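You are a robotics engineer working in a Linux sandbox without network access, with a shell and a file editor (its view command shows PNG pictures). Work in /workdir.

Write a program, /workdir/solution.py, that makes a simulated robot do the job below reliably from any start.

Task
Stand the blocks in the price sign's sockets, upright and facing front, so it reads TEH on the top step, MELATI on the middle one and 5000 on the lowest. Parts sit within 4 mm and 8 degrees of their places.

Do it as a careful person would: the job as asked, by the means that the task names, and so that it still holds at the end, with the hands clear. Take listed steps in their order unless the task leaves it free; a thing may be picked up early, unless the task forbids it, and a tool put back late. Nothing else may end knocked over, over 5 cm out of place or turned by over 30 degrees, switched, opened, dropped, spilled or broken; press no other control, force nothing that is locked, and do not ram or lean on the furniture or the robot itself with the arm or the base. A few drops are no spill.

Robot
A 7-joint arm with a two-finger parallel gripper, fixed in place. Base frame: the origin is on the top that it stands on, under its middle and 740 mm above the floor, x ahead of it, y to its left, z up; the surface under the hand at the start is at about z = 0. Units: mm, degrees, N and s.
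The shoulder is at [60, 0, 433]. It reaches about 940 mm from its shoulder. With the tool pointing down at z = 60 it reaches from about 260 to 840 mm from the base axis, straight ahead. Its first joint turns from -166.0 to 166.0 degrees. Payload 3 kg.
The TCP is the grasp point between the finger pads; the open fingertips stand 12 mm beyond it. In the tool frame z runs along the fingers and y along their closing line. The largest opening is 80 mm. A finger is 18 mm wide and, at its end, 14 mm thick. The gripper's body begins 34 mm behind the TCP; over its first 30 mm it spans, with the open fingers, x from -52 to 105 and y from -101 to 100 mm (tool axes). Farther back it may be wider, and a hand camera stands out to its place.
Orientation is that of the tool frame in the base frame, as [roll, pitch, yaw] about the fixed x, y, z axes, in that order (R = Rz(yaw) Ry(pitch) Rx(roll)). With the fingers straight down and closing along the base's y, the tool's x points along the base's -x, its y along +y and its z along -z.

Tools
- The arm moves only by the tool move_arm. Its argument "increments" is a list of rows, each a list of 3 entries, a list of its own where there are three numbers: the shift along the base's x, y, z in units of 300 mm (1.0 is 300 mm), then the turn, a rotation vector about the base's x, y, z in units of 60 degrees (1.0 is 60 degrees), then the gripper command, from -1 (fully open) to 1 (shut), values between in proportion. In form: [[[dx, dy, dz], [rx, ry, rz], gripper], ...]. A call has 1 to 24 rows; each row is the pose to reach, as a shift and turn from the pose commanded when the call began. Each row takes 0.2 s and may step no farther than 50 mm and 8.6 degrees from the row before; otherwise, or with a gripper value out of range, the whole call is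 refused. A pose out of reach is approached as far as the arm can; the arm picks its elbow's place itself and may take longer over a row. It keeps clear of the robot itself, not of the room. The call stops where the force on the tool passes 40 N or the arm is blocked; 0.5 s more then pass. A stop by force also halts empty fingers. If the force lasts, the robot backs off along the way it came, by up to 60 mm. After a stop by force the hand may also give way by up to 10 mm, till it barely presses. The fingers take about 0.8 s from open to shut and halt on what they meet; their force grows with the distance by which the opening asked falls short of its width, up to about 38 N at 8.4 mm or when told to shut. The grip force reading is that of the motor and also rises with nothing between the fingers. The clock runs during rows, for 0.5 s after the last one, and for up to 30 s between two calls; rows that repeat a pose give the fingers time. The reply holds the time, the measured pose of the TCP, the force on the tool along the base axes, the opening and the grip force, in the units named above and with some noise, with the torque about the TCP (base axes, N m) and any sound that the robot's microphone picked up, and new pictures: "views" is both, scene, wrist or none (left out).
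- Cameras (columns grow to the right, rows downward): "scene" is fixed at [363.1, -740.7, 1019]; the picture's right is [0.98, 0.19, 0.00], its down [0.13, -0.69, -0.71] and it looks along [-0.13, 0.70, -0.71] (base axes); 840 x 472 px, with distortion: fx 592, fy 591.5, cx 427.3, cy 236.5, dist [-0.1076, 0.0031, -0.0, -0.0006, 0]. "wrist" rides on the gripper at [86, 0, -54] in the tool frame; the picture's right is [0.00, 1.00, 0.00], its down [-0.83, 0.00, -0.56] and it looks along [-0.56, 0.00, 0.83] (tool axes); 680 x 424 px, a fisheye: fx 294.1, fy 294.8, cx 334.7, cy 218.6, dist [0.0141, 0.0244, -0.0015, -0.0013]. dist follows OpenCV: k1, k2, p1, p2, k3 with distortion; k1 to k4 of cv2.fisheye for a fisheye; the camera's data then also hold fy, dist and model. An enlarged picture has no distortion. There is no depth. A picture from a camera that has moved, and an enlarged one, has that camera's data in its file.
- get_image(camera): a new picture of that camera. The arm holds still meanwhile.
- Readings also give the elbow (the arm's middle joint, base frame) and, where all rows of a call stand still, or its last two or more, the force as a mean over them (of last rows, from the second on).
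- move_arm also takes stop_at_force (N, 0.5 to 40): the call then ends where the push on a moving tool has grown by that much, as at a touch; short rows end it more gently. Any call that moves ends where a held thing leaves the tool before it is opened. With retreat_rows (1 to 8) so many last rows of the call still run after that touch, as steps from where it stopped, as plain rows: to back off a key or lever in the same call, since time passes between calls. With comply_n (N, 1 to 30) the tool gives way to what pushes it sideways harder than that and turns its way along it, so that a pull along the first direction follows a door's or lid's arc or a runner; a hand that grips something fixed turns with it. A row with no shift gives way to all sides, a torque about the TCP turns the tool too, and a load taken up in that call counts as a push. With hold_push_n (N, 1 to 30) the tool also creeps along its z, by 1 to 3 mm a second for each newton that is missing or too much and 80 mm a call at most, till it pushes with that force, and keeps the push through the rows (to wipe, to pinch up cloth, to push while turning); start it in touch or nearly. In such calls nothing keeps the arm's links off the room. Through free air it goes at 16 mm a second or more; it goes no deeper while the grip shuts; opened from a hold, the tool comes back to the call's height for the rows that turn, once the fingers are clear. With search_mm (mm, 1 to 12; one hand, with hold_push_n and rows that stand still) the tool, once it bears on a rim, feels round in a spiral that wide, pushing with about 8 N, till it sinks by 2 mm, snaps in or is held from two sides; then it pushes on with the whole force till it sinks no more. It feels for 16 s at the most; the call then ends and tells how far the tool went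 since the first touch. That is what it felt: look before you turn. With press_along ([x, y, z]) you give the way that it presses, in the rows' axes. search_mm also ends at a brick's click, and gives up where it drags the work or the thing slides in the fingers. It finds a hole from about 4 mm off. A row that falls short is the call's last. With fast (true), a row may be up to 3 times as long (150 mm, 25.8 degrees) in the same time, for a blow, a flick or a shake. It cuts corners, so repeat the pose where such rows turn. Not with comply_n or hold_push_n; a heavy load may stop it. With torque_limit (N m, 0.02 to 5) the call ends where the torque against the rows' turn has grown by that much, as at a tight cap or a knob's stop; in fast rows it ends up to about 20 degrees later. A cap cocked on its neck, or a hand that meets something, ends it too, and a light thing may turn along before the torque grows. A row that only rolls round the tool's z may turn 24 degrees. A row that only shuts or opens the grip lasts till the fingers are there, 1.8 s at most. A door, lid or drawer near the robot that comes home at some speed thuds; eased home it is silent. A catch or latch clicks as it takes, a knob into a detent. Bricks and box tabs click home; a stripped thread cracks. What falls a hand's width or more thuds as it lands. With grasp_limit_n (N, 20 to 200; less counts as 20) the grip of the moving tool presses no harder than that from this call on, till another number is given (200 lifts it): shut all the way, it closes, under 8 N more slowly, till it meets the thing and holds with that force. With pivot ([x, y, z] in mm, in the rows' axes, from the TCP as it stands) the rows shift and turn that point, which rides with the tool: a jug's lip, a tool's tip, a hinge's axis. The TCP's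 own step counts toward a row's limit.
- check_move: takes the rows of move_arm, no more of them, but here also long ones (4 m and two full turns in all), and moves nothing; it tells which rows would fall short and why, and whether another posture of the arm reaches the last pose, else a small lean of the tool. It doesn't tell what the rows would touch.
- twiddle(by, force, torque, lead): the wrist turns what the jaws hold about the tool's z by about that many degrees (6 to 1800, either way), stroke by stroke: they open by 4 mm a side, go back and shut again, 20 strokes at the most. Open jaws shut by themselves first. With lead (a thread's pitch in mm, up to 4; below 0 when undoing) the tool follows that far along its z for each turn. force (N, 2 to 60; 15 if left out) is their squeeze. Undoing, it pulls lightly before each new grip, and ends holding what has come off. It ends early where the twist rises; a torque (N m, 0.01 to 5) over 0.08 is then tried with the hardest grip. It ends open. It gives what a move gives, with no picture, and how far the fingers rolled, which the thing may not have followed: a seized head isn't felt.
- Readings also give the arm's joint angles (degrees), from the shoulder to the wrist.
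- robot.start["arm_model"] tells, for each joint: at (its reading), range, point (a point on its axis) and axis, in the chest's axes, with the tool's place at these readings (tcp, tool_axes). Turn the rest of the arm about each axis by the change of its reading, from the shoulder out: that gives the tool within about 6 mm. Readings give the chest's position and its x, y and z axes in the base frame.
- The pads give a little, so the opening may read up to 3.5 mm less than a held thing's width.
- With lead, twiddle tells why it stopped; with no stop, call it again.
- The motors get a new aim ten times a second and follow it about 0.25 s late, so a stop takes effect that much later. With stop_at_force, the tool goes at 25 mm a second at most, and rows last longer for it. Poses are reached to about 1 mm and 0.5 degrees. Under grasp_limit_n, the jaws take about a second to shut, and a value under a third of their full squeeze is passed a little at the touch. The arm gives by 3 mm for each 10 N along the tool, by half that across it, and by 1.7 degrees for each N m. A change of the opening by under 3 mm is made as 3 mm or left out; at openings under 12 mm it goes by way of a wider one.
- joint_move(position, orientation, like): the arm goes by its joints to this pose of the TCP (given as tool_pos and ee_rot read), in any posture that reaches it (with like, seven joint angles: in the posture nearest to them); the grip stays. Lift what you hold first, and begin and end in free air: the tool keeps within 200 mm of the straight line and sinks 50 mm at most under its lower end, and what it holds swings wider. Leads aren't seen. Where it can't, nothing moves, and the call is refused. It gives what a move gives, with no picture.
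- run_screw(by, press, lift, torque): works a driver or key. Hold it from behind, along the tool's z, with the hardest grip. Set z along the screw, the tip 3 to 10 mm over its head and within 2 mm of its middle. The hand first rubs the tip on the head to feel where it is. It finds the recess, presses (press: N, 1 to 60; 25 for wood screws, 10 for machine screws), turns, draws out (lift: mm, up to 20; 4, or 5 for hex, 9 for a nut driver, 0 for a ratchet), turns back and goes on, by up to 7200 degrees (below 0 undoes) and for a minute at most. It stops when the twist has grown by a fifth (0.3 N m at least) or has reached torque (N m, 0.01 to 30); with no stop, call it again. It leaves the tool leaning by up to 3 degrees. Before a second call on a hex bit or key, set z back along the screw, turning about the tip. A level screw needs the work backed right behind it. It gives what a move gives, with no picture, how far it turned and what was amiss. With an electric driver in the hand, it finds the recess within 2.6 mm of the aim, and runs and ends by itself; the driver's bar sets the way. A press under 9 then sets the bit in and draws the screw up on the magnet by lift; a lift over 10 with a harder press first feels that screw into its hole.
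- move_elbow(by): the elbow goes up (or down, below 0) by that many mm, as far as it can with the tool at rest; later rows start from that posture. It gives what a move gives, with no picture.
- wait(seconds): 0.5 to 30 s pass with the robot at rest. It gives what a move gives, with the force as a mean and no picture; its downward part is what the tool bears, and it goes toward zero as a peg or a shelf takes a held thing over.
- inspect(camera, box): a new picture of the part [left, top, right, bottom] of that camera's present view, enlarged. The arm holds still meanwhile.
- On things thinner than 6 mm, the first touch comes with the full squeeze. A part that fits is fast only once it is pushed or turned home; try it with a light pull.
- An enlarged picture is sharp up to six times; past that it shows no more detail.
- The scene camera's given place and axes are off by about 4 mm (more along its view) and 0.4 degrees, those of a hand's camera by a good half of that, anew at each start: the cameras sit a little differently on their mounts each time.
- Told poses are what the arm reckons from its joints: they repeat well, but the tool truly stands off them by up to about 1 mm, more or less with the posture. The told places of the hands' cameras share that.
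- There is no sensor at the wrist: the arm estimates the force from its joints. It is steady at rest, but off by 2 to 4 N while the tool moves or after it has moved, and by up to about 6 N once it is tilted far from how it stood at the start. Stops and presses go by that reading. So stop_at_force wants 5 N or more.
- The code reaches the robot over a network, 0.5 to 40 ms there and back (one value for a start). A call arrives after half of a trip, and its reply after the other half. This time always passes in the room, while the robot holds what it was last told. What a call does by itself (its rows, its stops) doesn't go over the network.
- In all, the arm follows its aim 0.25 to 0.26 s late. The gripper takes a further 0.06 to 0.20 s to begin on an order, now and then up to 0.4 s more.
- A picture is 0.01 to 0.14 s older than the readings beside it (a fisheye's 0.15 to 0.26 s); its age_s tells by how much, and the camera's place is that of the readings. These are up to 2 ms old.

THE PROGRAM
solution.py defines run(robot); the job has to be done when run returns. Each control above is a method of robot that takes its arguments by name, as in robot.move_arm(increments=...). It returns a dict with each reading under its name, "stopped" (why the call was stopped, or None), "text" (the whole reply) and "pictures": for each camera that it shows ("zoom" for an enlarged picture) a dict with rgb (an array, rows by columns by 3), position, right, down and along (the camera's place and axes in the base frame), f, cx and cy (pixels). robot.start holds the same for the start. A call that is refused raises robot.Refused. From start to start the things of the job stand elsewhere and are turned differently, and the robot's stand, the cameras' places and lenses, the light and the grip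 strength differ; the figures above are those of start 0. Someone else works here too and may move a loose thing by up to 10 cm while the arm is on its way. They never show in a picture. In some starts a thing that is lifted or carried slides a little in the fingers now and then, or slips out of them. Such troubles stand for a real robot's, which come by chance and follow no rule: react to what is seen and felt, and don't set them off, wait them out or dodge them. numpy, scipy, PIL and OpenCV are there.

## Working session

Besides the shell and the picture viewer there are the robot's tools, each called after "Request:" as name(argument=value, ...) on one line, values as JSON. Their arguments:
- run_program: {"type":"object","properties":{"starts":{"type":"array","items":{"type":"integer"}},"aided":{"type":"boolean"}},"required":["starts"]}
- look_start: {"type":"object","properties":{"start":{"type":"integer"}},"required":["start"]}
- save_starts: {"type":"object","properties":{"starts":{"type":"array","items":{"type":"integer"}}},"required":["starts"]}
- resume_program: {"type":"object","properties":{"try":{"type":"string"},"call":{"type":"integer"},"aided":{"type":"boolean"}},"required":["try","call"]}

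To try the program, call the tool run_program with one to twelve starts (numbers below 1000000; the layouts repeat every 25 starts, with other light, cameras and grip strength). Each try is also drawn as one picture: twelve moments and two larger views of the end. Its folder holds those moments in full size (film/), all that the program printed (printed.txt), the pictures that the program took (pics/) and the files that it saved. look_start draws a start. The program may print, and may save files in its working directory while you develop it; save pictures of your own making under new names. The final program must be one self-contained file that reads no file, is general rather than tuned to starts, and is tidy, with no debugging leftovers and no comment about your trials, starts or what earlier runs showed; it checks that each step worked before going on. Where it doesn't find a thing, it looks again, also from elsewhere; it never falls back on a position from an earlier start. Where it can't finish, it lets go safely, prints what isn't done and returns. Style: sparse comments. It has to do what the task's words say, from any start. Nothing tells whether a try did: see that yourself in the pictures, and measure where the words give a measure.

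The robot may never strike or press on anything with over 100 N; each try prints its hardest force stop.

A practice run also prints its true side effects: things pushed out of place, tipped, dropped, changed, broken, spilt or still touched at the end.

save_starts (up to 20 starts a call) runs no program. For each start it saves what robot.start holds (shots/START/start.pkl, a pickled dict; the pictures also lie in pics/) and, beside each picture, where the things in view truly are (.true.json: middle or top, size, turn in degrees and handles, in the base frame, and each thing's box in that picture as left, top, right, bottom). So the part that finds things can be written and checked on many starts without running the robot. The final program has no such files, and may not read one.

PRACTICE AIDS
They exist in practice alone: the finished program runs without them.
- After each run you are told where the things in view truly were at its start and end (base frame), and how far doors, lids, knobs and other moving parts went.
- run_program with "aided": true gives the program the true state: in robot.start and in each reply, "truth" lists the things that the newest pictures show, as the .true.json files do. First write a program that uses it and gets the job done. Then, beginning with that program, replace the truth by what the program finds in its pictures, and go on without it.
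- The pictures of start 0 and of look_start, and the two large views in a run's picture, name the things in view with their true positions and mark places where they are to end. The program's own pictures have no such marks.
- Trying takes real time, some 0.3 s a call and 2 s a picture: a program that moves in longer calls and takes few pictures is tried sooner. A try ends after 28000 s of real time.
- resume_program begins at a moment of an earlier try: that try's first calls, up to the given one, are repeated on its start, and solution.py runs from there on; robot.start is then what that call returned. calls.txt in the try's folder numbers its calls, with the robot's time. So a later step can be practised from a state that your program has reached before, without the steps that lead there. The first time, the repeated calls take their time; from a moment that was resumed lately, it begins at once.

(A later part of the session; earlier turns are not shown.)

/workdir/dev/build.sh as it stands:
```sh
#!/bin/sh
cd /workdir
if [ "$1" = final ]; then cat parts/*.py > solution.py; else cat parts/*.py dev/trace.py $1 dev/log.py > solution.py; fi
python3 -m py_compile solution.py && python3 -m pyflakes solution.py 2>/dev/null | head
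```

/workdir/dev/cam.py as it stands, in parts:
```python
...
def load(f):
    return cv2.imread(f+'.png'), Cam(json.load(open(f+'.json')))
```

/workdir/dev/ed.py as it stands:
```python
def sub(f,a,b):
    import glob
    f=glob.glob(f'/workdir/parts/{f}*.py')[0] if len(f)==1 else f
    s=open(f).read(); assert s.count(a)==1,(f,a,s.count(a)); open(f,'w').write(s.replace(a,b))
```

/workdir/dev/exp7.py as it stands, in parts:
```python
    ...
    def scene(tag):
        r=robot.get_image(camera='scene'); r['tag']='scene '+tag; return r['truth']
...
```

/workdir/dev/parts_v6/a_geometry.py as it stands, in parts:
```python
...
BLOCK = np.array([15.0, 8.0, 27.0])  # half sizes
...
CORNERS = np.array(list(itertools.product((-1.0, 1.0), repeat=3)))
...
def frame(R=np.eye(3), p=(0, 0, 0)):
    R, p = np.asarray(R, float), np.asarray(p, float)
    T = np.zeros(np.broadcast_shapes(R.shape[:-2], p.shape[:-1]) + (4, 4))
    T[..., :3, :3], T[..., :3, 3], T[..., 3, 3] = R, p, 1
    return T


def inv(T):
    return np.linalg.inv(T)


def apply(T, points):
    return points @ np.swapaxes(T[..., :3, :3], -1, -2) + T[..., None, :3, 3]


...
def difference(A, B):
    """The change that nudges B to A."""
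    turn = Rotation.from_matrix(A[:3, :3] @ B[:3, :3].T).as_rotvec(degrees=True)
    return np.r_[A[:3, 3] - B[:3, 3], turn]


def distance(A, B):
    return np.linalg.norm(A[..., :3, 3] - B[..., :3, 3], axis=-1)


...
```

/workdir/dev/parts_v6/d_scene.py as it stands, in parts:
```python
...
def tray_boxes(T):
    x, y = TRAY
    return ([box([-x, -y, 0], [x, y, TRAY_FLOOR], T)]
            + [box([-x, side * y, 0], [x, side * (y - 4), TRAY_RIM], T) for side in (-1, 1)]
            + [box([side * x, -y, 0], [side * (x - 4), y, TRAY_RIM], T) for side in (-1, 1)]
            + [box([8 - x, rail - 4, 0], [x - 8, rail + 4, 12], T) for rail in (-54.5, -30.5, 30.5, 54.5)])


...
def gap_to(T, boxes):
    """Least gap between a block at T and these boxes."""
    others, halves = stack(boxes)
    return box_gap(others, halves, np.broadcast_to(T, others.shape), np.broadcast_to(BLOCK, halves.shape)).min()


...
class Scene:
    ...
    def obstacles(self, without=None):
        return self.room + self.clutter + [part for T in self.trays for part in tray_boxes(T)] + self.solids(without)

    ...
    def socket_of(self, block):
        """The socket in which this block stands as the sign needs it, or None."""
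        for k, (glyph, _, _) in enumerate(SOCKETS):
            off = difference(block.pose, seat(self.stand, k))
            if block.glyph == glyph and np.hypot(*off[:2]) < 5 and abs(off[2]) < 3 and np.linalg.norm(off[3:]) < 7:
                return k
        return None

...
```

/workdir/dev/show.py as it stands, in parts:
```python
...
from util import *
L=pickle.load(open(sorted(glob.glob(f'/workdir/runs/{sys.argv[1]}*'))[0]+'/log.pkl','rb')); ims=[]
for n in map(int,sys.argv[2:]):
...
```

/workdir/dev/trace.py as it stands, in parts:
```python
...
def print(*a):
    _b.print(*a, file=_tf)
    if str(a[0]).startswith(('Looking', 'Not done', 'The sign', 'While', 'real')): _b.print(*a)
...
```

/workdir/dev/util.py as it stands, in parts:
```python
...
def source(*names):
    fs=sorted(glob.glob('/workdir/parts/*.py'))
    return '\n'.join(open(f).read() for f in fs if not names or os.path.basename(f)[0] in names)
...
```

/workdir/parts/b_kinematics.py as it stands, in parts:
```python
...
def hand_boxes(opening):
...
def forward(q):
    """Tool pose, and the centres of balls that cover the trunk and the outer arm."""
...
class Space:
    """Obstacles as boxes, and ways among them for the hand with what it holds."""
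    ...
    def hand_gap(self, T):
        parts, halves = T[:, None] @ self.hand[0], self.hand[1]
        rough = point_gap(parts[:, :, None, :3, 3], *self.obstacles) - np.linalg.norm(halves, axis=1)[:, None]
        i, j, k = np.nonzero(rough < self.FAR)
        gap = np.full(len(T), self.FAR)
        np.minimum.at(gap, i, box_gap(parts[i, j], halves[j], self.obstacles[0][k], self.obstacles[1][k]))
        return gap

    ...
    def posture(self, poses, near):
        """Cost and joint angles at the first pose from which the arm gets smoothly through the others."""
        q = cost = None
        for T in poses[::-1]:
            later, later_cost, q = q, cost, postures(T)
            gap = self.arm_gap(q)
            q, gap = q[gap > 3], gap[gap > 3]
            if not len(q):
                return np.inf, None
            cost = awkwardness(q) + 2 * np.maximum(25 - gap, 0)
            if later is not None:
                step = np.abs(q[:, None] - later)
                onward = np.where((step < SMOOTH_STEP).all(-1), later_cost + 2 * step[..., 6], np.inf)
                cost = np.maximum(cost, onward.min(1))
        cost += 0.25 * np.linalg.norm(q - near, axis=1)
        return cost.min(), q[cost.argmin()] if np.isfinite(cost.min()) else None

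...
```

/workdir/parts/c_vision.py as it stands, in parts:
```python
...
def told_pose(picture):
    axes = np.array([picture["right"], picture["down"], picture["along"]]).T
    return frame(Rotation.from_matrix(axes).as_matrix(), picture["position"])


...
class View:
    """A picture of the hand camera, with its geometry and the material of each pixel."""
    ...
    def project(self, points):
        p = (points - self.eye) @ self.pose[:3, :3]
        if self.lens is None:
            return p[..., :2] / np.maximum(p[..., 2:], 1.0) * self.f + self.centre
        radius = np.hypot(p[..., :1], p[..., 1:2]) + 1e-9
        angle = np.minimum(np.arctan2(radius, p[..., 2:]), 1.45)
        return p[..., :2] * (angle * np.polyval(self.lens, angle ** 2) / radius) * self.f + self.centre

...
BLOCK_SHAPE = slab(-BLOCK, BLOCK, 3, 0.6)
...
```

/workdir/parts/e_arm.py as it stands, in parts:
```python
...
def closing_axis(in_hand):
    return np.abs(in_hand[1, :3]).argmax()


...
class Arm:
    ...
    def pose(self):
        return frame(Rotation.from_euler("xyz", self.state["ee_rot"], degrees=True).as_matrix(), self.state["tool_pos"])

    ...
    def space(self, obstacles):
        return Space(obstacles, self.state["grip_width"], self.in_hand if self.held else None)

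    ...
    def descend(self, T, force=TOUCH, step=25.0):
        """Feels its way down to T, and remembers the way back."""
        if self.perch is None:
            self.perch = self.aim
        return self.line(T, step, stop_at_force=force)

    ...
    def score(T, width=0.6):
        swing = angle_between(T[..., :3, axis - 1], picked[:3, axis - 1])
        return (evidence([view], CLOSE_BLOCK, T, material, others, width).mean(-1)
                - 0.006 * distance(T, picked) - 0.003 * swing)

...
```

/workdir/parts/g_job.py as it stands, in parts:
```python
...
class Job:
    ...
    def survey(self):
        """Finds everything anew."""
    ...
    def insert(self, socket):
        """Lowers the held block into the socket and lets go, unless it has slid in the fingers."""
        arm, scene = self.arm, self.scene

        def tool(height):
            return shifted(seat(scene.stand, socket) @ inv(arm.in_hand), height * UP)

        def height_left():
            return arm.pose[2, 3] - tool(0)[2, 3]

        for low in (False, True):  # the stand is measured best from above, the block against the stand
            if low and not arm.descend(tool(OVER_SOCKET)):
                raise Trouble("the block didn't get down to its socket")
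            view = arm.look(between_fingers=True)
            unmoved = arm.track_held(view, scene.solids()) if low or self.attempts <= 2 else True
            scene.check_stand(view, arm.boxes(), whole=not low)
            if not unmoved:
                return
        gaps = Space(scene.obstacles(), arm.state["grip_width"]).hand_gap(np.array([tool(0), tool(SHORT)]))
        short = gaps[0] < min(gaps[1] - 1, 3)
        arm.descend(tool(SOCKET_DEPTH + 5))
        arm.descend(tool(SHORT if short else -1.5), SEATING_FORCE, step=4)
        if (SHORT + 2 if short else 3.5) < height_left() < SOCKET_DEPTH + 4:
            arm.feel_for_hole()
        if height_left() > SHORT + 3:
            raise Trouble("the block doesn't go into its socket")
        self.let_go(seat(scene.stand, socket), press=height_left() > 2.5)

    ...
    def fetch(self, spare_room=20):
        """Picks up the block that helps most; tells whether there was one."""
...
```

Request:
resume_program(try="032_start404", call=219)

```text
start 404: the program ran to its end; ended at 631 s after 92 calls; force stops 0; side effects: none; picture: runs/035_start404/film.png
truly, at the start (base frame, mm): stepped sign stand middle [470.0, 63.0, 45.0], turned -135.0 degrees; letter block middle [271.0, -93.0, 31.0], turned -131.0 degrees; letter block middle [628.0, 270.0, 31.0], turned -130.0 degrees; letter block middle [373.0, -104.0, 31.0], turned -131.0 degrees; letter block middle [730.0, 259.0, 31.0], turned -130.0 degrees; letter block middle [260.0, -236.0, 31.0], turned -131.0 degrees; letter block middle [703.0, 358.0, 31.0], turned -130.0 degrees; letter block middle [233.0, -137.0, 31.0], turned -131.0 degrees; letter block middle [655.0, 170.0, 31.0], turned -130.0 degrees; letter block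 middle [335.0, -148.0, 31.0], turned -131.0 degrees; number block middle [767.0, 303.0, 31.0], turned -130.0 degrees; number block middle [665.0, 314.0, 31.0], turned -130.0 degrees; number block middle [195.0, -181.0, 31.0], turned -131.0 degrees; number block middle [692.0, 215.0, 31.0], turned -130.0 degrees; blue letter tray middle [286.0, -144.0, 7.0], turned -131.0 degrees; teal letter tray middle [681.0, 263.0, 7.0], turned -130.0 degrees
truly, at the end (base frame, mm): stepped sign stand middle [470.0, 63.0, 45.0], turned -135.0 degrees; letter block middle [526.0, 59.0, 105.0], turned -135.0 degrees; letter block middle [505.0, 108.0, 73.0], turned -135.0 degrees; letter block middle [472.0, 5.0, 105.0], turned -135.0 degrees; letter block middle [532.0, 134.0, 73.0], turned -136.0 degrees; letter block middle [499.0, 32.0, 105.0], turned -136.0 degrees; letter block middle [478.0, 81.0, 73.0], turned -136.0 degrees; letter block middle [451.0, 55.0, 73.0], turned -136.0 degrees; letter block middle [423.0, 29.0, 73.0], turned -136.0 degrees; letter block middle [397.0, 2.0, 73.0], turned -136.0 degrees; number block middle [470.0, 143.0, 41.0], turned -136.0 degrees; number block middle [416.0, 90.0, 41.0], turned -135.0 degrees; number block middle [389.0, 64.0, 41.0], turned -135.0 degrees; number block middle [442.0, 117.0, 41.0], turned -135.0 degrees; blue letter tray middle [286.0, -145.0, 7.0], turned -131.0 degrees; teal letter tray middle [681.0, 263.0, 7.0], turned -130.0 degrees
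The sign reads TEH MELATI 5000.
real 226 s, cpu 28 s, 205 MB
```

```bash
cd /workdir; nproc; cat runs/035_start404/trace.txt | cut -c1-260 | grep -v "k=[0-9]" | head -70
```

```text
2
[0] survey t=461
[8]   look_at -> True [470.  56.  65.] eye [383. -32. 328.]
[10]   look_at -> True [470.  56.  65.] eye [346. 179. 296.]
[12]   survey -> stand [469.9  61.7   0. ] y-135.7 up[0.0, 0.0, 1.0] tight [] reseat [3.28, -0.2, -1.9, 0.05, 0.23, 0.19] trays ['[682.2 261.2  -0. ] y-130.1 up[0.0, 0.0, 1.0]', '[ 286.2 -146.2   -0. ] y49.3 up[0.0, 0.0, 1.0]'] clutter [(array([875., 483.]), a
      H 0.94 [ 373.3 -105.5   31. ] y-133.3 up[-0.0, 0.0, 1.0] k=None
      T 0.92 [271.3 -93.3  31. ] y-130.0 up[0.0, 0.0, 1.0] k=None
      E 0.90 [ 260.2 -236.4   31. ] y-130.3 up[0.0, 0.0, 1.0] k=None
      I 0.94 [ 332.7 -151.6   31. ] y-131.0 up[-0.0, 0.0, 1.0] k=None
[12] pick t=478 I [ 333. -152.   31.] cost 51 y [ 0.  0. 15.] tilt 10 play 16 q [-26.  -5.  -4. 169. -30.  21. -51.] rest None
[15]   refit I True [0.4 0.8 0.  0.  0.  0.2] ev [0.99, 1.0, 0.97]
[21]   held True vs picked [ 0.  0.  0. -0. -0. -0.] ev [0.76, 1.0, 0.86]
[21]   stand [1.1 1.4 0.3] ev [0.94, 0.85, 0.86]
[23]   held True vs picked [-0.  0.  0. -0. -0. -0.] ev [0.85, 1.0, 0.71]
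[23]   stand [0. 0. 0.] ev [0.96, 0.84, 0.92]
[25] let_go block off [-0.1  0.3 -0.6 -0.1 -0.1 -0.2] force [-0.7, -1.7, 4.7] press False
[28]   stand [ 0.3  0.1 -0.2] ev [0.93, 0.82, 0.79]
[28]   refit I True [ 0.7  0.3 -0.   0.  -0.  -0. ] ev [0.99, 1.0, 0.98]
[28] pick t=517 T [271. -93.  31.] cost 74 y [0. 0. 8.] tilt 10 play 16 q [ -30.    7.  -16.  160. -140.  -19.   45.] rest None
[31]   refit T True [ 0.3  1.3  0.   0.  -0.  -0.3] ev [0.99, 1.0, 0.98]
   REFUSED joint_move it found no way there; nothing moved
   REFUSED joint_move it found no way there; nothing moved
[41]   held True vs picked [-0. -0.  0.  0.  0.  0.] ev [0.94, 0.91, 0.88]
[41]   stand [-0.7 -0.4  0. ] ev [0.86, 0.98, 0.89]
[43]   held True vs picked [-0.  0. -0.  0. -0.  0.] ev [0.97, 0.93, 0.88]
[43]   stand [0. 0. 0.] ev [0.82, 0.95, 0.88]
[45] let_go block off [ 0.3  0.3  0.1 -0.1  0.1  0.1] force [1.0, -1.5, 5.5] press False
[48]   stand [-0.5 -0.5 -0. ] ev [0.86, 0.95, 0.89]
[48]   refit T True [ 0.8  0.1 -0.   0.  -0.   0.3] ev [0.99, 1.0, 0.99]
[48] pick t=551 E [ 260. -236.   31.] cost 51 y [0. 0. 8.] tilt 10 play 16 q [ -51.   -4.    3.  169.   33.   19. -129.] rest None
[51]   refit E True [ 0.7  0.8  0.   0.  -0.  -0.3] ev [0.99, 1.0, 0.98]
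[57]   held True vs picked [0. 0. 0. 0. 0. 0.] ev [0.6, 0.92, 0.66]
[57]   stand [-0.1  0.  -0.1] ev [0.86, 0.97, 0.89]
[59]   held True vs picked [-0.  0.  0.  0.  0.  0.] ev [0.97, 0.94, 0.9]
[59]   stand [0. 0. 0.] ev [0.82, 0.95, 0.87]
[61] let_go block off [ 0.2  0.3  0.1 -0.1 -0.1  0.1] force [2.0, 2.2, 6.3] press False
[64]   stand [-0.  -0.1 -0. ] ev [0.89, 0.97, 0.92]
[64]   refit E True [ 1.   0.2 -0.   0.  -0.  -0. ] ev [0.99, 1.0, 0.99]
[64] pick t=582 H [ 373. -105.   31.] cost 16 y [ 0.  0. 15.] tilt 0 play 16 q [-23.  -3.   5. 168.   1.  15. -66.] rest None
[67]   refit H True [0.6 1.3 0.  0.  0.  0.7] ev [0.99, 1.0, 0.98]
[73]   held True vs picked [ 0. -0. -0. -0.  0.  0.] ev [0.86, 0.98, 0.88]
[73]   stand [0.4 0.8 0.1] ev [0.94, 0.95, 0.88]
[75]   held True vs picked [ 0. -0. -0. -0.  0.  0.] ev [0.97, 1.0, 0.96]
[75]   stand [0. 0. 0.] ev [0.93, 0.92, 0.9]
   [77] move_arm t=605.6 STOPPED: stopped in row 5: the force on the tool changed by as much a []
[77] let_go block off [-0.1 -0.3 -0.3 -0.   0.   0.1] force [0.3, -0.2, 0.0] press False
[80]   stand [ 0.3 -0.2 -0. ] ev [0.93, 0.93, 0.91]
[80]   refit H True [-0.1 -1.  -0.   0.  -0.  -0.2] ev [0.99, 0.99, 0.99]
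[80] survey t=608
[89]   look_at -> True [471.  62.  65.] eye [381. -24. 329.]
[91]   look_at -> True [471.  62.  65.] eye [348. 189. 297.]
[92]   survey -> stand [470.3  62.3   0. ] y-135.6 up[0.0, 0.0, 1.0] tight [] reseat [3.67, -0.41, -2.38, 0.01, 0.22, 0.19] trays ['[682.7 261.7  -0. ] y-130.1 up[0.0, -0.0, 1.0]', '[ 286.8 -145.6   -0. ] y49.2 up[0.0, -0.0, 1.0]'] clutter [(array([876., 484.]
The sign reads TEH MELATI 5000.
real 226 s, cpu 28 s, 205 MB
```

```bash
cd /workdir; cat dev/util.py | head -60; cat runs/032_start404/pics/275_wrist.json; echo; cat runs/032_start404/pics/270_zoom.json; python3 - <<'E'
import pickle
L=pickle.load(open('/workdir/runs/033_start404/log.pkl','rb'))
for n,kw,r in L[:14]:
    if r and r['pictures']:
        for k,p in r['pictures'].items(): print(k,{a:b for a,b in p.items() if a!='png'})
E
```

```text
import pickle, glob, sys, os
import numpy as np, cv2
np.set_printoptions(precision=2,suppress=True,linewidth=200)
def source(*names):
    fs=sorted(glob.glob('/workdir/parts/*.py'))
    return '\n'.join(open(f).read() for f in fs if not names or os.path.basename(f)[0] in names)
def loadlog(d):
    if not os.path.isdir(d): d=sorted(glob.glob(f'/workdir/runs/{d}*'))[0]
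    L=pickle.load(open(d+'/log.pkl','rb'))
    for _,_,r in L:
        for p in r.get('pictures',{}).values(): p['rgb']=cv2.imdecode(p['png'],1)
    return L
def sheet(ims,n,f='/workdir/dev/t.png',scale=1):
    h=max(i.shape[0] for i in ims); w=max(i.shape[1] for i in ims)
    ims=[cv2.copyMakeBorder(i,0,h-i.shape[0],0,w-i.shape[1],0) for i in ims]
    while len(ims)%n: ims.append(ims[0]*0)
    a=np.vstack([np.hstack(ims[i:i+n]) for i in range(0,len(ims),n)])
    cv2.imwrite(f,cv2.resize(a,None,fx=scale,fy=scale,interpolation=cv2.INTER_AREA))
{"position": [242.9, -54.1, 212.1], "right": [0.6642, 0.7475, -0.0124], "down": [0.5289, -0.458, 0.7146], "along": [0.5285, -0.4811, -0.6995], "f": 294.1, "cx": 334.7, "cy": 218.6, "fy": 294.8, "dist": [0.0141, 0.0244, -0.0015, -0.0013], "model": "fisheye", "age_s": 0.235}
{"position": [345.6, 186.3, 295.8], "right": [0.705, 0.7092, -0.0029], "down": [0.492, -0.4862, 0.7222], "along": [0.5107, -0.5106, -0.6917], "f": 420.9, "cx": 351.1, "cy": 421.7, "age_s": 0.218}scene {'position': array([412.8, 876.8, 653.6]), 'right': array([-0.9965, -0.0834,  0.    ]), 'down': array([-0.0465,  0.5548, -0.8307]), 'along': array([ 0.0693, -0.8278, -0.5567]), 'f': 601.9, 'cx': 427.3, 'cy': 236.5, 'fy': 601.4, 'dist': array([-0.1076,  0.0031, -0.    , -0.0006,  0.    ]), 'model': 'radial', 'age_s': 0.045}
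wrist {'position': array([399. ,  -1.7, 365. ]), 'right': array([-3.e-04,  1.e+00,  8.e-04]), 'down': array([ 8.261e-01, -3.000e-04,  5.635e-01]), 'along': array([ 5.635e-01,  8.000e-04, -8.261e-01]), 'f': 294.1, 'cx': 334.7, 'cy': 218.6, 'fy': 294.8, 'dist': array([ 0.0141,  0.0244, -0.0015, -0.0013]), 'model': 'fisheye', 'age_s': 0.224}
wrist {'position': array([ 211.1, -261.1,  505.4]), 'right': array([0.8657, 0.5006, 0.001 ]), 'down': array([ 0.4727, -0.818 ,  0.3277]), 'along': array([ 0.1648, -0.2833, -0.9448]), 'f': 294.1, 'cx': 334.7, 'cy': 218.6, 'fy': 294.8, 'dist': array([ 0.0141,  0.0244, -0.0015, -0.0013]), 'model': 'fisheye', 'age_s': 0.23}
wrist {'position': array([3.614e+02, 5.000e-01, 5.050e+02]), 'right': array([3.2e-03, 1.0e+00, 3.0e-04]), 'down': array([ 0.9449, -0.0032,  0.3274]), 'along': array([ 3.274e-01, -8.000e-04, -9.449e-01]), 'f': 294.1, 'cx': 334.7, 'cy': 218.6, 'fy': 294.8, 'dist': array([ 0.0141,  0.0244, -0.0015, -0.0013]), 'model': 'fisheye', 'age_s': 0.223}
wrist {'position': array([210.3, 260.6, 504.2]), 'right': array([-0.8669,  0.4985, -0.0015]), 'down': array([0.4696, 0.8175, 0.3336]), 'along': array([ 0.1675,  0.2885, -0.9427]), 'f': 294.1, 'cx': 334.7, 'cy': 218.6, 'fy': 294.8, 'dist': array([ 0.0141,  0.0244, -0.0015, -0.0013]), 'model': 'fisheye', 'age_s': 0.229}
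wrist {'position': array([382.4, -32.5, 327.2]), 'right': array([-0.7066,  0.7076,  0.0008]), 'down': array([0.5852, 0.5839, 0.5627]), 'along': array([ 0.3976,  0.3981, -0.8267]), 'f': 294.1, 'cx': 334.7, 'cy': 218.6, 'fy': 294.8, 'dist': array([ 0.0141,  0.0244, -0.0015, -0.0013]), 'model': 'fisheye', 'age_s': 0.248}
wrist {'position': array([345.3, 179.5, 295.6]), 'right': array([ 7.058e-01,  7.084e-01, -6.000e-04]), 'down': array([ 0.4903, -0.4879,  0.7223]), 'along': array([ 0.5114, -0.51  , -0.6917]), 'f': 294.1, 'cx': 334.7, 'cy': 218.6, 'fy': 294.8, 'dist': array([ 0.0141,  0.0244, -0.0015, -0.0013]), 'model': 'fisheye', 'age_s': 0.251}
zoom {'position': array([345.3, 179.5, 295.6]), 'right': array([ 7.058e-01,  7.085e-01, -4.000e-04]), 'down': array([ 0.4903, -0.4878,  0.7223]), 'along': array([ 0.5114, -0.51  , -0.6916]), 'f': 411.0, 'cx': 340.3, 'cy': 427.3, 'age_s': 0.237}
zoom {'position': array([345.3, 179.5, 295.6]), 'right': array([ 7.057e-01,  7.085e-01, -5.000e-04]), 'down': array([ 0.4903, -0.4878,  0.7223]), 'along': array([ 0.5115, -0.51  , -0.6916]), 'f': 1060.7, 'cx': 1145.2, 'cy': 467.8, 'age_s': 0.24}
```

```bash
cd /workdir; cat > dev/rp2.py <<'E'
# rp2.py RUN FIRST_PIC: one survey and one fetch, from a try's saved pictures alone
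import sys; sys.path.insert(0,'/workdir/dev')
from util import *
import json
exec(source())
d=glob.glob(f'/workdir/runs/{sys.argv[1]}*')[0]+'/pics/'
def pic(f):
    p={k:(np.array(v) if isinstance(v,list) else v) for k,v in json.load(open(f[:-3]+'json')).items()}; p['rgb']=cv2.imread(f)[...,::-1].copy(); return p
files=[f for f in sorted(glob.glob(d+'*.png')) if int(os.path.basename(f)[:3])>=int(sys.argv[2]) and 'scene' not in f]
CAM=frame(Rotation.from_matrix(np.array([[0,1,0],[-.8261,0,-.5635],[-.5635,0,.8261]]).T).as_matrix(),[86,0,-54])
if len(sys.argv)>3:
    r=pickle.load(open(glob.glob(f'/workdir/runs/{sys.argv[3]}*')[0]+'/log.pkl','rb'))[0][2]
    CAM=inv(frame(Rotation.from_euler('xyz',r['ee_rot'],degrees=True).as_matrix(),r['tool_pos']))@told_pose(r['pictures']['wrist'])
class Done(Exception): pass
class R:
    class Refused(Exception): pass
    def __init__(s):
        p=pic(files[0]); s.T=told_pose(p)@inv(CAM); s.q=[-60,-22,0,139,0,77,0]; s.w=80; s.start=s.reply({'wrist':p})
    def reply(s,pics={}): return {'tool_pos':s.T[:3,3].tolist(),'ee_rot':Rotation.from_matrix(s.T[:3,:3]).as_euler('xyz',degrees=True),'joint angles':s.q,'grip_width':s.w,'stopped':None,'pictures':pics}
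    def joint_move(s,position,orientation,like): s.q=like; s.T=forward(np.array(like))[0]; return s.reply()
    def inspect(s,**k): return s.reply({'zoom':pic(files.pop(0))})
    def move_arm(s,increments,views=None,**k):
        s.w=40*(1-increments[-1][2])
        if 'stop_at_force' in k: raise Done
        if views:
            while 'zoom' in files[0]: files.pop(0)
            f=files.pop(0); p=pic(f); T=told_pose(p)@inv(CAM); print(f[-13:],difference(T,s.T)); s.T=T; return s.reply({'wrist':p})
        return s.reply()
j=Job(R()); j.survey()
for b in j.scene.blocks:
    if j.scene.socket_of(b) is None: print(b.glyph,b.backed,b.pose[:3,3],b.pose[2,:3])
print(j.scene.trays)
f=j.pick
def pick(b,plan):
    global B,PL; B,PL=b,plan; f(b,plan)
j.pick=pick
try: j.fetch()
except Done: pass
T=B.pose@PL[1]; print('block',B.pose,'\ngrasp',PL[1],'play',PL[2],'q',PL[3],'cost',PL[0],'\ntool',T)
tr=min(j.scene.trays,key=lambda t:distance(t,T)); print('in tray',(inv(tr)@B.pose)[:3,3],(inv(tr)@T)[:3,3])
for w in (2*BLOCK[closing_axis(inv(PL[1]))]+PL[2],30): print('gap',Space(j.scene.obstacles(B),w).hand_gap(T[None]))
v=View(j.arm.state['pictures']['wrist'],j.arm.reseat,j.arm.tint,[]); S=3
im=cv2.resize(v.rgb[...,::-1],None,fx=S,fy=S,interpolation=cv2.INTER_CUBIC)
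def draw(T,h,c):
    P=apply(T,CORNERS*h)
    for a in range(8):
        for b in range(a):
            if (CORNERS[a]!=CORNERS[b]).sum()==1: cv2.polylines(im,[((v.project(np.linspace(P[a],P[b],12))+.5)*S).astype(np.int32)],False,c,1,cv2.LINE_AA)
draw(B.pose,BLOCK,(0,0,255))
for t,h in tray_boxes(tr)[5:]: draw(t,h,(0,255,0))
for t,h in hand_boxes(46)[0:4:2]: draw(T@t,h,(255,0,255))
c=(v.project(B.pose[:3,3])*S).astype(int); cv2.imwrite('/workdir/dev/t%s.png'%sys.argv[2],im[max(c[1]-250,0):,max(c[0]-330,0):][:500,:660])
E
python3 dev/rp2.py 032_start404 261 033_start404 > /tmp/a.txt & python3 dev/rp2.py 032_start404 284 033_start404 > /tmp/b.txt; wait; cat /tmp/a.txt /tmp/b.txt; python3 -c "
import cv2,numpy as np
cv2.imwrite('dev/t.png',np.hstack([cv2.imread('dev/t261.png'),cv2.imread('dev/t284.png')]))"
```

```text
261_wrist.png [ 0.17  0.3  -0.06  0.33 -0.23  0.07]
263_wrist.png [-0.2  -0.18  0.1  -0.18  0.21 -0.12]
265_wrist.png [-0.14 -0.14 -0.29  0.2  -0.25  0.04]
267_wrist.png [-0.07  5.96 -0.04  0.11 -0.03  0.02]
269_wrist.png [-0.27  6.26 -0.01 -0.1   0.2   0.14]
None True [ 319.3  -125.07   17.25] [-0.02  0.98  0.19]
H False [ 373.41 -105.09   31.  ] [0. 0. 1.]
T False [271.08 -93.16  31.  ] [0. 0. 1.]
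E False [ 260.14 -236.23   31.  ] [0. 0. 1.]
[array([[ -0.65,   0.76,   0.  , 682.7 ],
       [ -0.76,  -0.65,   0.  , 261.63],
       [  0.  ,  -0.  ,   1.  ,  -0.  ],
       [  0.  ,   0.  ,   0.  ,   1.  ]]), array([[   0.65,   -0.76,    0.  ,  285.92],
       [   0.76,    0.65,    0.  , -145.96],
       [  -0.  ,    0.  ,    1.  ,   -0.  ],
       [   0.  ,    0.  ,    0.  ,    1.  ]])]
275_wrist.png [-0.6  -0.81 -0.   -0.22 -0.53  0.52]
block [[   0.66   -0.      0.75  322.99]
 [   0.75    0.     -0.66 -128.44]
 [  -0.      1.      0.     12.  ]
 [   0.      0.      0.      1.  ]] 
grasp [[ 0.  1.  0.  0.]
 [-0.  0. -1.  9.]
 [-1.  0.  0. -8.]
 [ 0.  0.  0.  1.]] play 16.0 q [  9.81   7.68 -13.13 161.06 122.4   -6.81 -84.  ] cost 136.0125726824407 
tool [[  -0.75    0.66    0.    316.98]
 [   0.66    0.75   -0.   -123.14]
 [  -0.     -0.     -1.     20.99]
 [   0.      0.      0.      1.  ]]
in tray [ 37.51 -16.54  12.  ] [37.59 -8.54 20.99]
gap [-0.66]
gap [-0.66]
284_wrist.png [ 0.11  0.4   0.13 -0.11 -0.11 -0.13]
286_wrist.png [-0.28  0.05 -0.01 -0.11 -0.12  0.08]
288_wrist.png [-0.01 -0.12 -0.12  0.11 -0.2  -0.06]
290_wrist.png [-0.02  6.46 -0.11 -0.15 -0.04 -0.03]
292_wrist.png [-0.09  7.   -0.07 -0.13  0.19  0.12]
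None True [ 318.84 -124.97   17.56] [-0.02  0.98  0.18]
H False [ 373.32 -105.18   31.  ] [0. 0. 1.]
T False [271.2  -92.97  31.  ] [0. 0. 1.]
E False [ 260.12 -236.4    31.  ] [0. 0. 1.]
[array([[ -0.65,   0.76,   0.  , 682.29],
       [ -0.76,  -0.65,   0.  , 262.  ],
       [  0.  ,  -0.  ,   1.  ,  -0.  ],
       [  0.  ,   0.  ,   0.  ,   1.  ]]), array([[   0.65,   -0.76,   -0.  ,  286.09],
       [   0.76,    0.65,   -0.  , -145.35],
       [   0.  ,    0.  ,    1.  ,   -0.  ],
       [   0.  ,    0.  ,    0.  ,    1.  ]])]
298_wrist.png [ 0.09  0.17  0.46 -0.07 -0.45  0.42]
block [[   0.61   -0.      0.79  322.26]
 [   0.79    0.     -0.61 -128.24]
 [  -0.      1.      0.     12.  ]
 [   0.      0.      0.      1.  ]] 
grasp [[ 0.  1.  0.  0.]
 [-0.  0. -1.  9.]
 [-1.  0.  0.  0.]
 [ 0.  0.  0.  1.]] play 16.0 q [-10.76   8.05   4.2  158.34 127.51  -8.73 -96.  ] cost 133.5270806548494 
tool [[  -0.79    0.61    0.    322.26]
 [   0.61    0.79   -0.   -128.23]
 [  -0.     -0.     -1.     21.  ]
 [   0.      0.      0.      1.  ]]
in tray [ 36.56 -16.28  12.  ] [ 36.56 -16.27  21.  ]
gap [-2.98]
gap [-2.98]
```

View /workdir/dev/t.png

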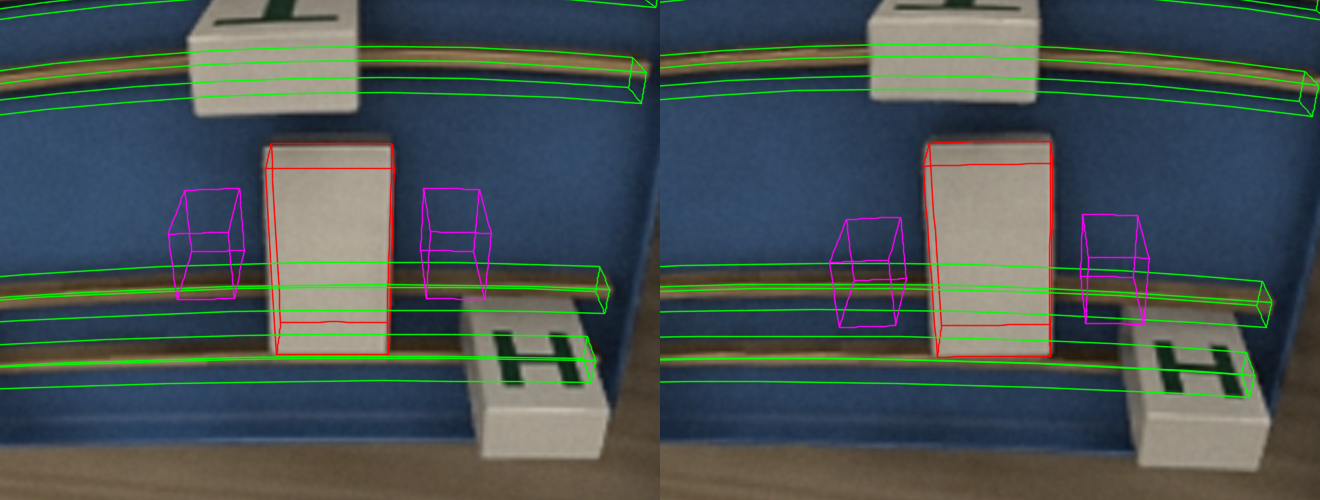

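```bash
cd /workdir/dev; python3 - <<'E'
from ed import sub
sub('d', '''    def refit(self, block, views, shape=BLOCK_SHAPE):
''', '''    def cuts_tray(self, T):
        """Whether a block that lay at T would cut through a rail or a rim."""
        return abs(T[2, 2]) < 0.5 and any(gap_to(T, tray_boxes(tray)) < -5 for tray in self.trays)

    def refit(self, block, views, shape=BLOCK_SHAPE):
''')
sub('d', '''key=lambda T: score(T) - 0.08 * (T is free))''', '''key=lambda T: score(T) - (0.08 if T is free else self.cuts_tray(T)))''')
sub('g', '''    def pick(self, block, plan):
''', '''    def pick(self, block, plan):
        """Grips and lifts the block, unless a close look shows that the plan leaves the hand no room."""
''')
sub('g', '''        tool = block.pose @ grasp
        if not arm.descend''', '''        tool = block.pose @ grasp
        if arm.space(scene.obstacles(block)).hand_gap(tool[None])[0] < -0.5:
            return
        if not arm.descend''')
E
cd ..; python3 dev/rp2.py 032_start404 261 033_start404 > /tmp/a.txt & python3 dev/rp2.py 032_start404 284 033_start404 > /tmp/b.txt; wait; tail -n 16 /tmp/a.txt /tmp/b.txt; python3 -c "
import cv2,numpy as np
cv2.imwrite('dev/t.png',np.hstack([cv2.imread('dev/t261.png'),cv2.imread('dev/t284.png')]))"
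```

```text
==> /tmp/a.txt <==
275_wrist.png [-0.6  -0.81 -0.   -0.22 -0.53  0.52]
block [[   0.67   -0.13    0.73  318.97]
 [   0.75    0.14   -0.65 -125.44]
 [  -0.02    0.98    0.19   17.97]
 [   0.      0.      0.      1.  ]] 
grasp [[ 0.  1.  0.  0.]
 [-0.  0. -1.  9.]
 [-1.  0.  0. -8.]
 [ 0.  0.  0.  1.]] play 16.0 q [  9.81   7.68 -13.13 161.06 122.4   -6.81 -84.  ] cost 136.0125726824407 
tool [[  -0.73    0.67    0.13  311.93]
 [   0.65    0.75   -0.14 -118.98]
 [  -0.19   -0.02   -0.98   25.3 ]
 [   0.      0.      0.      1.  ]]
in tray [ 37.15 -11.54  17.97] [37.42 -1.99 25.3 ]
gap [7.18]
gap [7.32]

==> /tmp/b.txt <==
298_wrist.png [ 0.09  0.17  0.46 -0.07 -0.45  0.42]
block [[   0.63   -0.12    0.77  318.57]
 [   0.78    0.12   -0.62 -125.55]
 [  -0.02    0.98    0.17   17.51]
 [   0.      0.      0.      1.  ]] 
grasp [[ 0.  1.  0.  0.]
 [-0.  0. -1.  9.]
 [-1.  0.  0.  0.]
 [ 0.  0.  0.  1.]] play 16.0 q [-10.76   8.05   4.2  158.34 127.51  -8.73 -96.  ] cost 133.5270806548494 
tool [[  -0.77    0.63    0.12  317.46]
 [   0.62    0.78   -0.12 -124.44]
 [  -0.17   -0.02   -0.98   26.38]
 [   0.      0.      0.      1.  ]]
in tray [ 36.18 -11.73  17.51] [ 36.3  -10.16  26.38]
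gap [5.3]
gap [5.19]
```

View /workdir/dev/t.png

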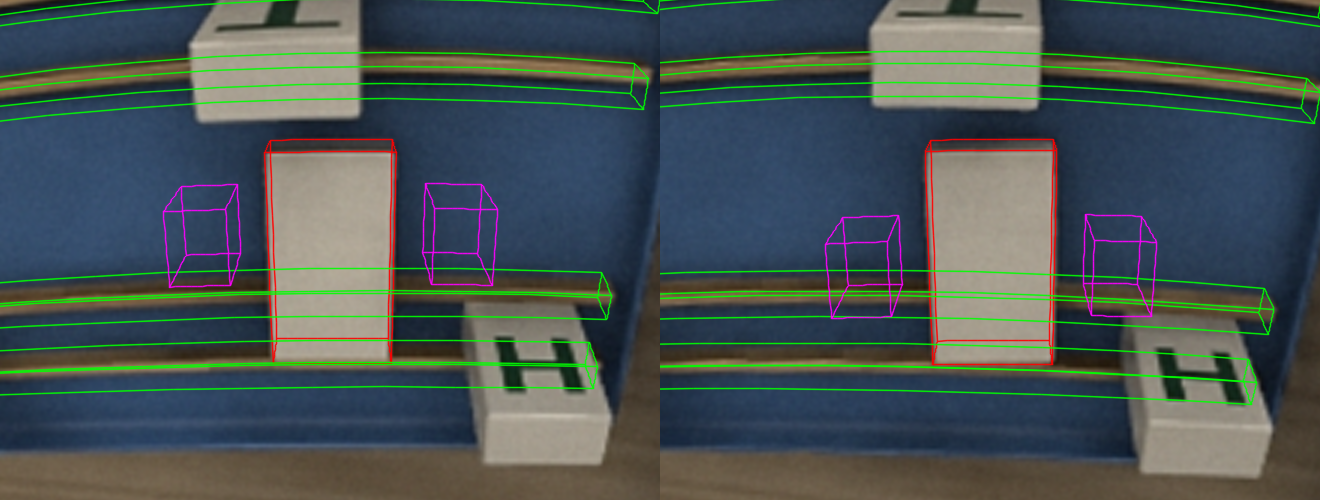

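```bash
cd /workdir; dev/build.sh; (python3 dev/p1.py $(seq 0 2 24) > /tmp/p1a.txt & python3 dev/p1.py $(seq 1 2 23) > /tmp/p1b.txt; wait); cat /tmp/p1a.txt /tmp/p1b.txt | sort -n | awk '{n=gsub(/>table/,""); r=gsub(/NOROUTE/,""); print $1,$2,$3,$4,"table",n,"noroute",r}' | tr '\n' ';'
```

```text
0 left [] 20s table 0 noroute 0;1 left [] 34s table 1 noroute 0;2 left [] 23s table 1 noroute 0;3 left [] 22s table 0 noroute 0;4 left [] 21s table 1 noroute 0;5 left [] 22s table 1 noroute 0;6 left [] 20s table 0 noroute 0;7 left [] 48s table 3 noroute 0;8 left [] 24s table 0 noroute 0;9 left [] 25s table 1 noroute 0;10 left [] 22s table 1 noroute 0;11 left [] 30s table 1 noroute 0;12 left [] 19s table 0 noroute 0;13 left [] 22s table 0 noroute 0;14 left [] 19s table 0 noroute 0;15 left [] 35s table 2 noroute 0;16 left [] 21s table 1 noroute 0;17 left [] 33s table 1 noroute 0;18 left [] 25s table 1 noroute 0;19 left [] 34s table 2 noroute 0;20 left [] 27s table 1 noroute 0;21 left [] 15s table 0 noroute 0;22 left [] 18s table 0 noroute 0;23 left [] 52s table 1 noroute 0;24 left [] 18s table 1 noroute 0;
```

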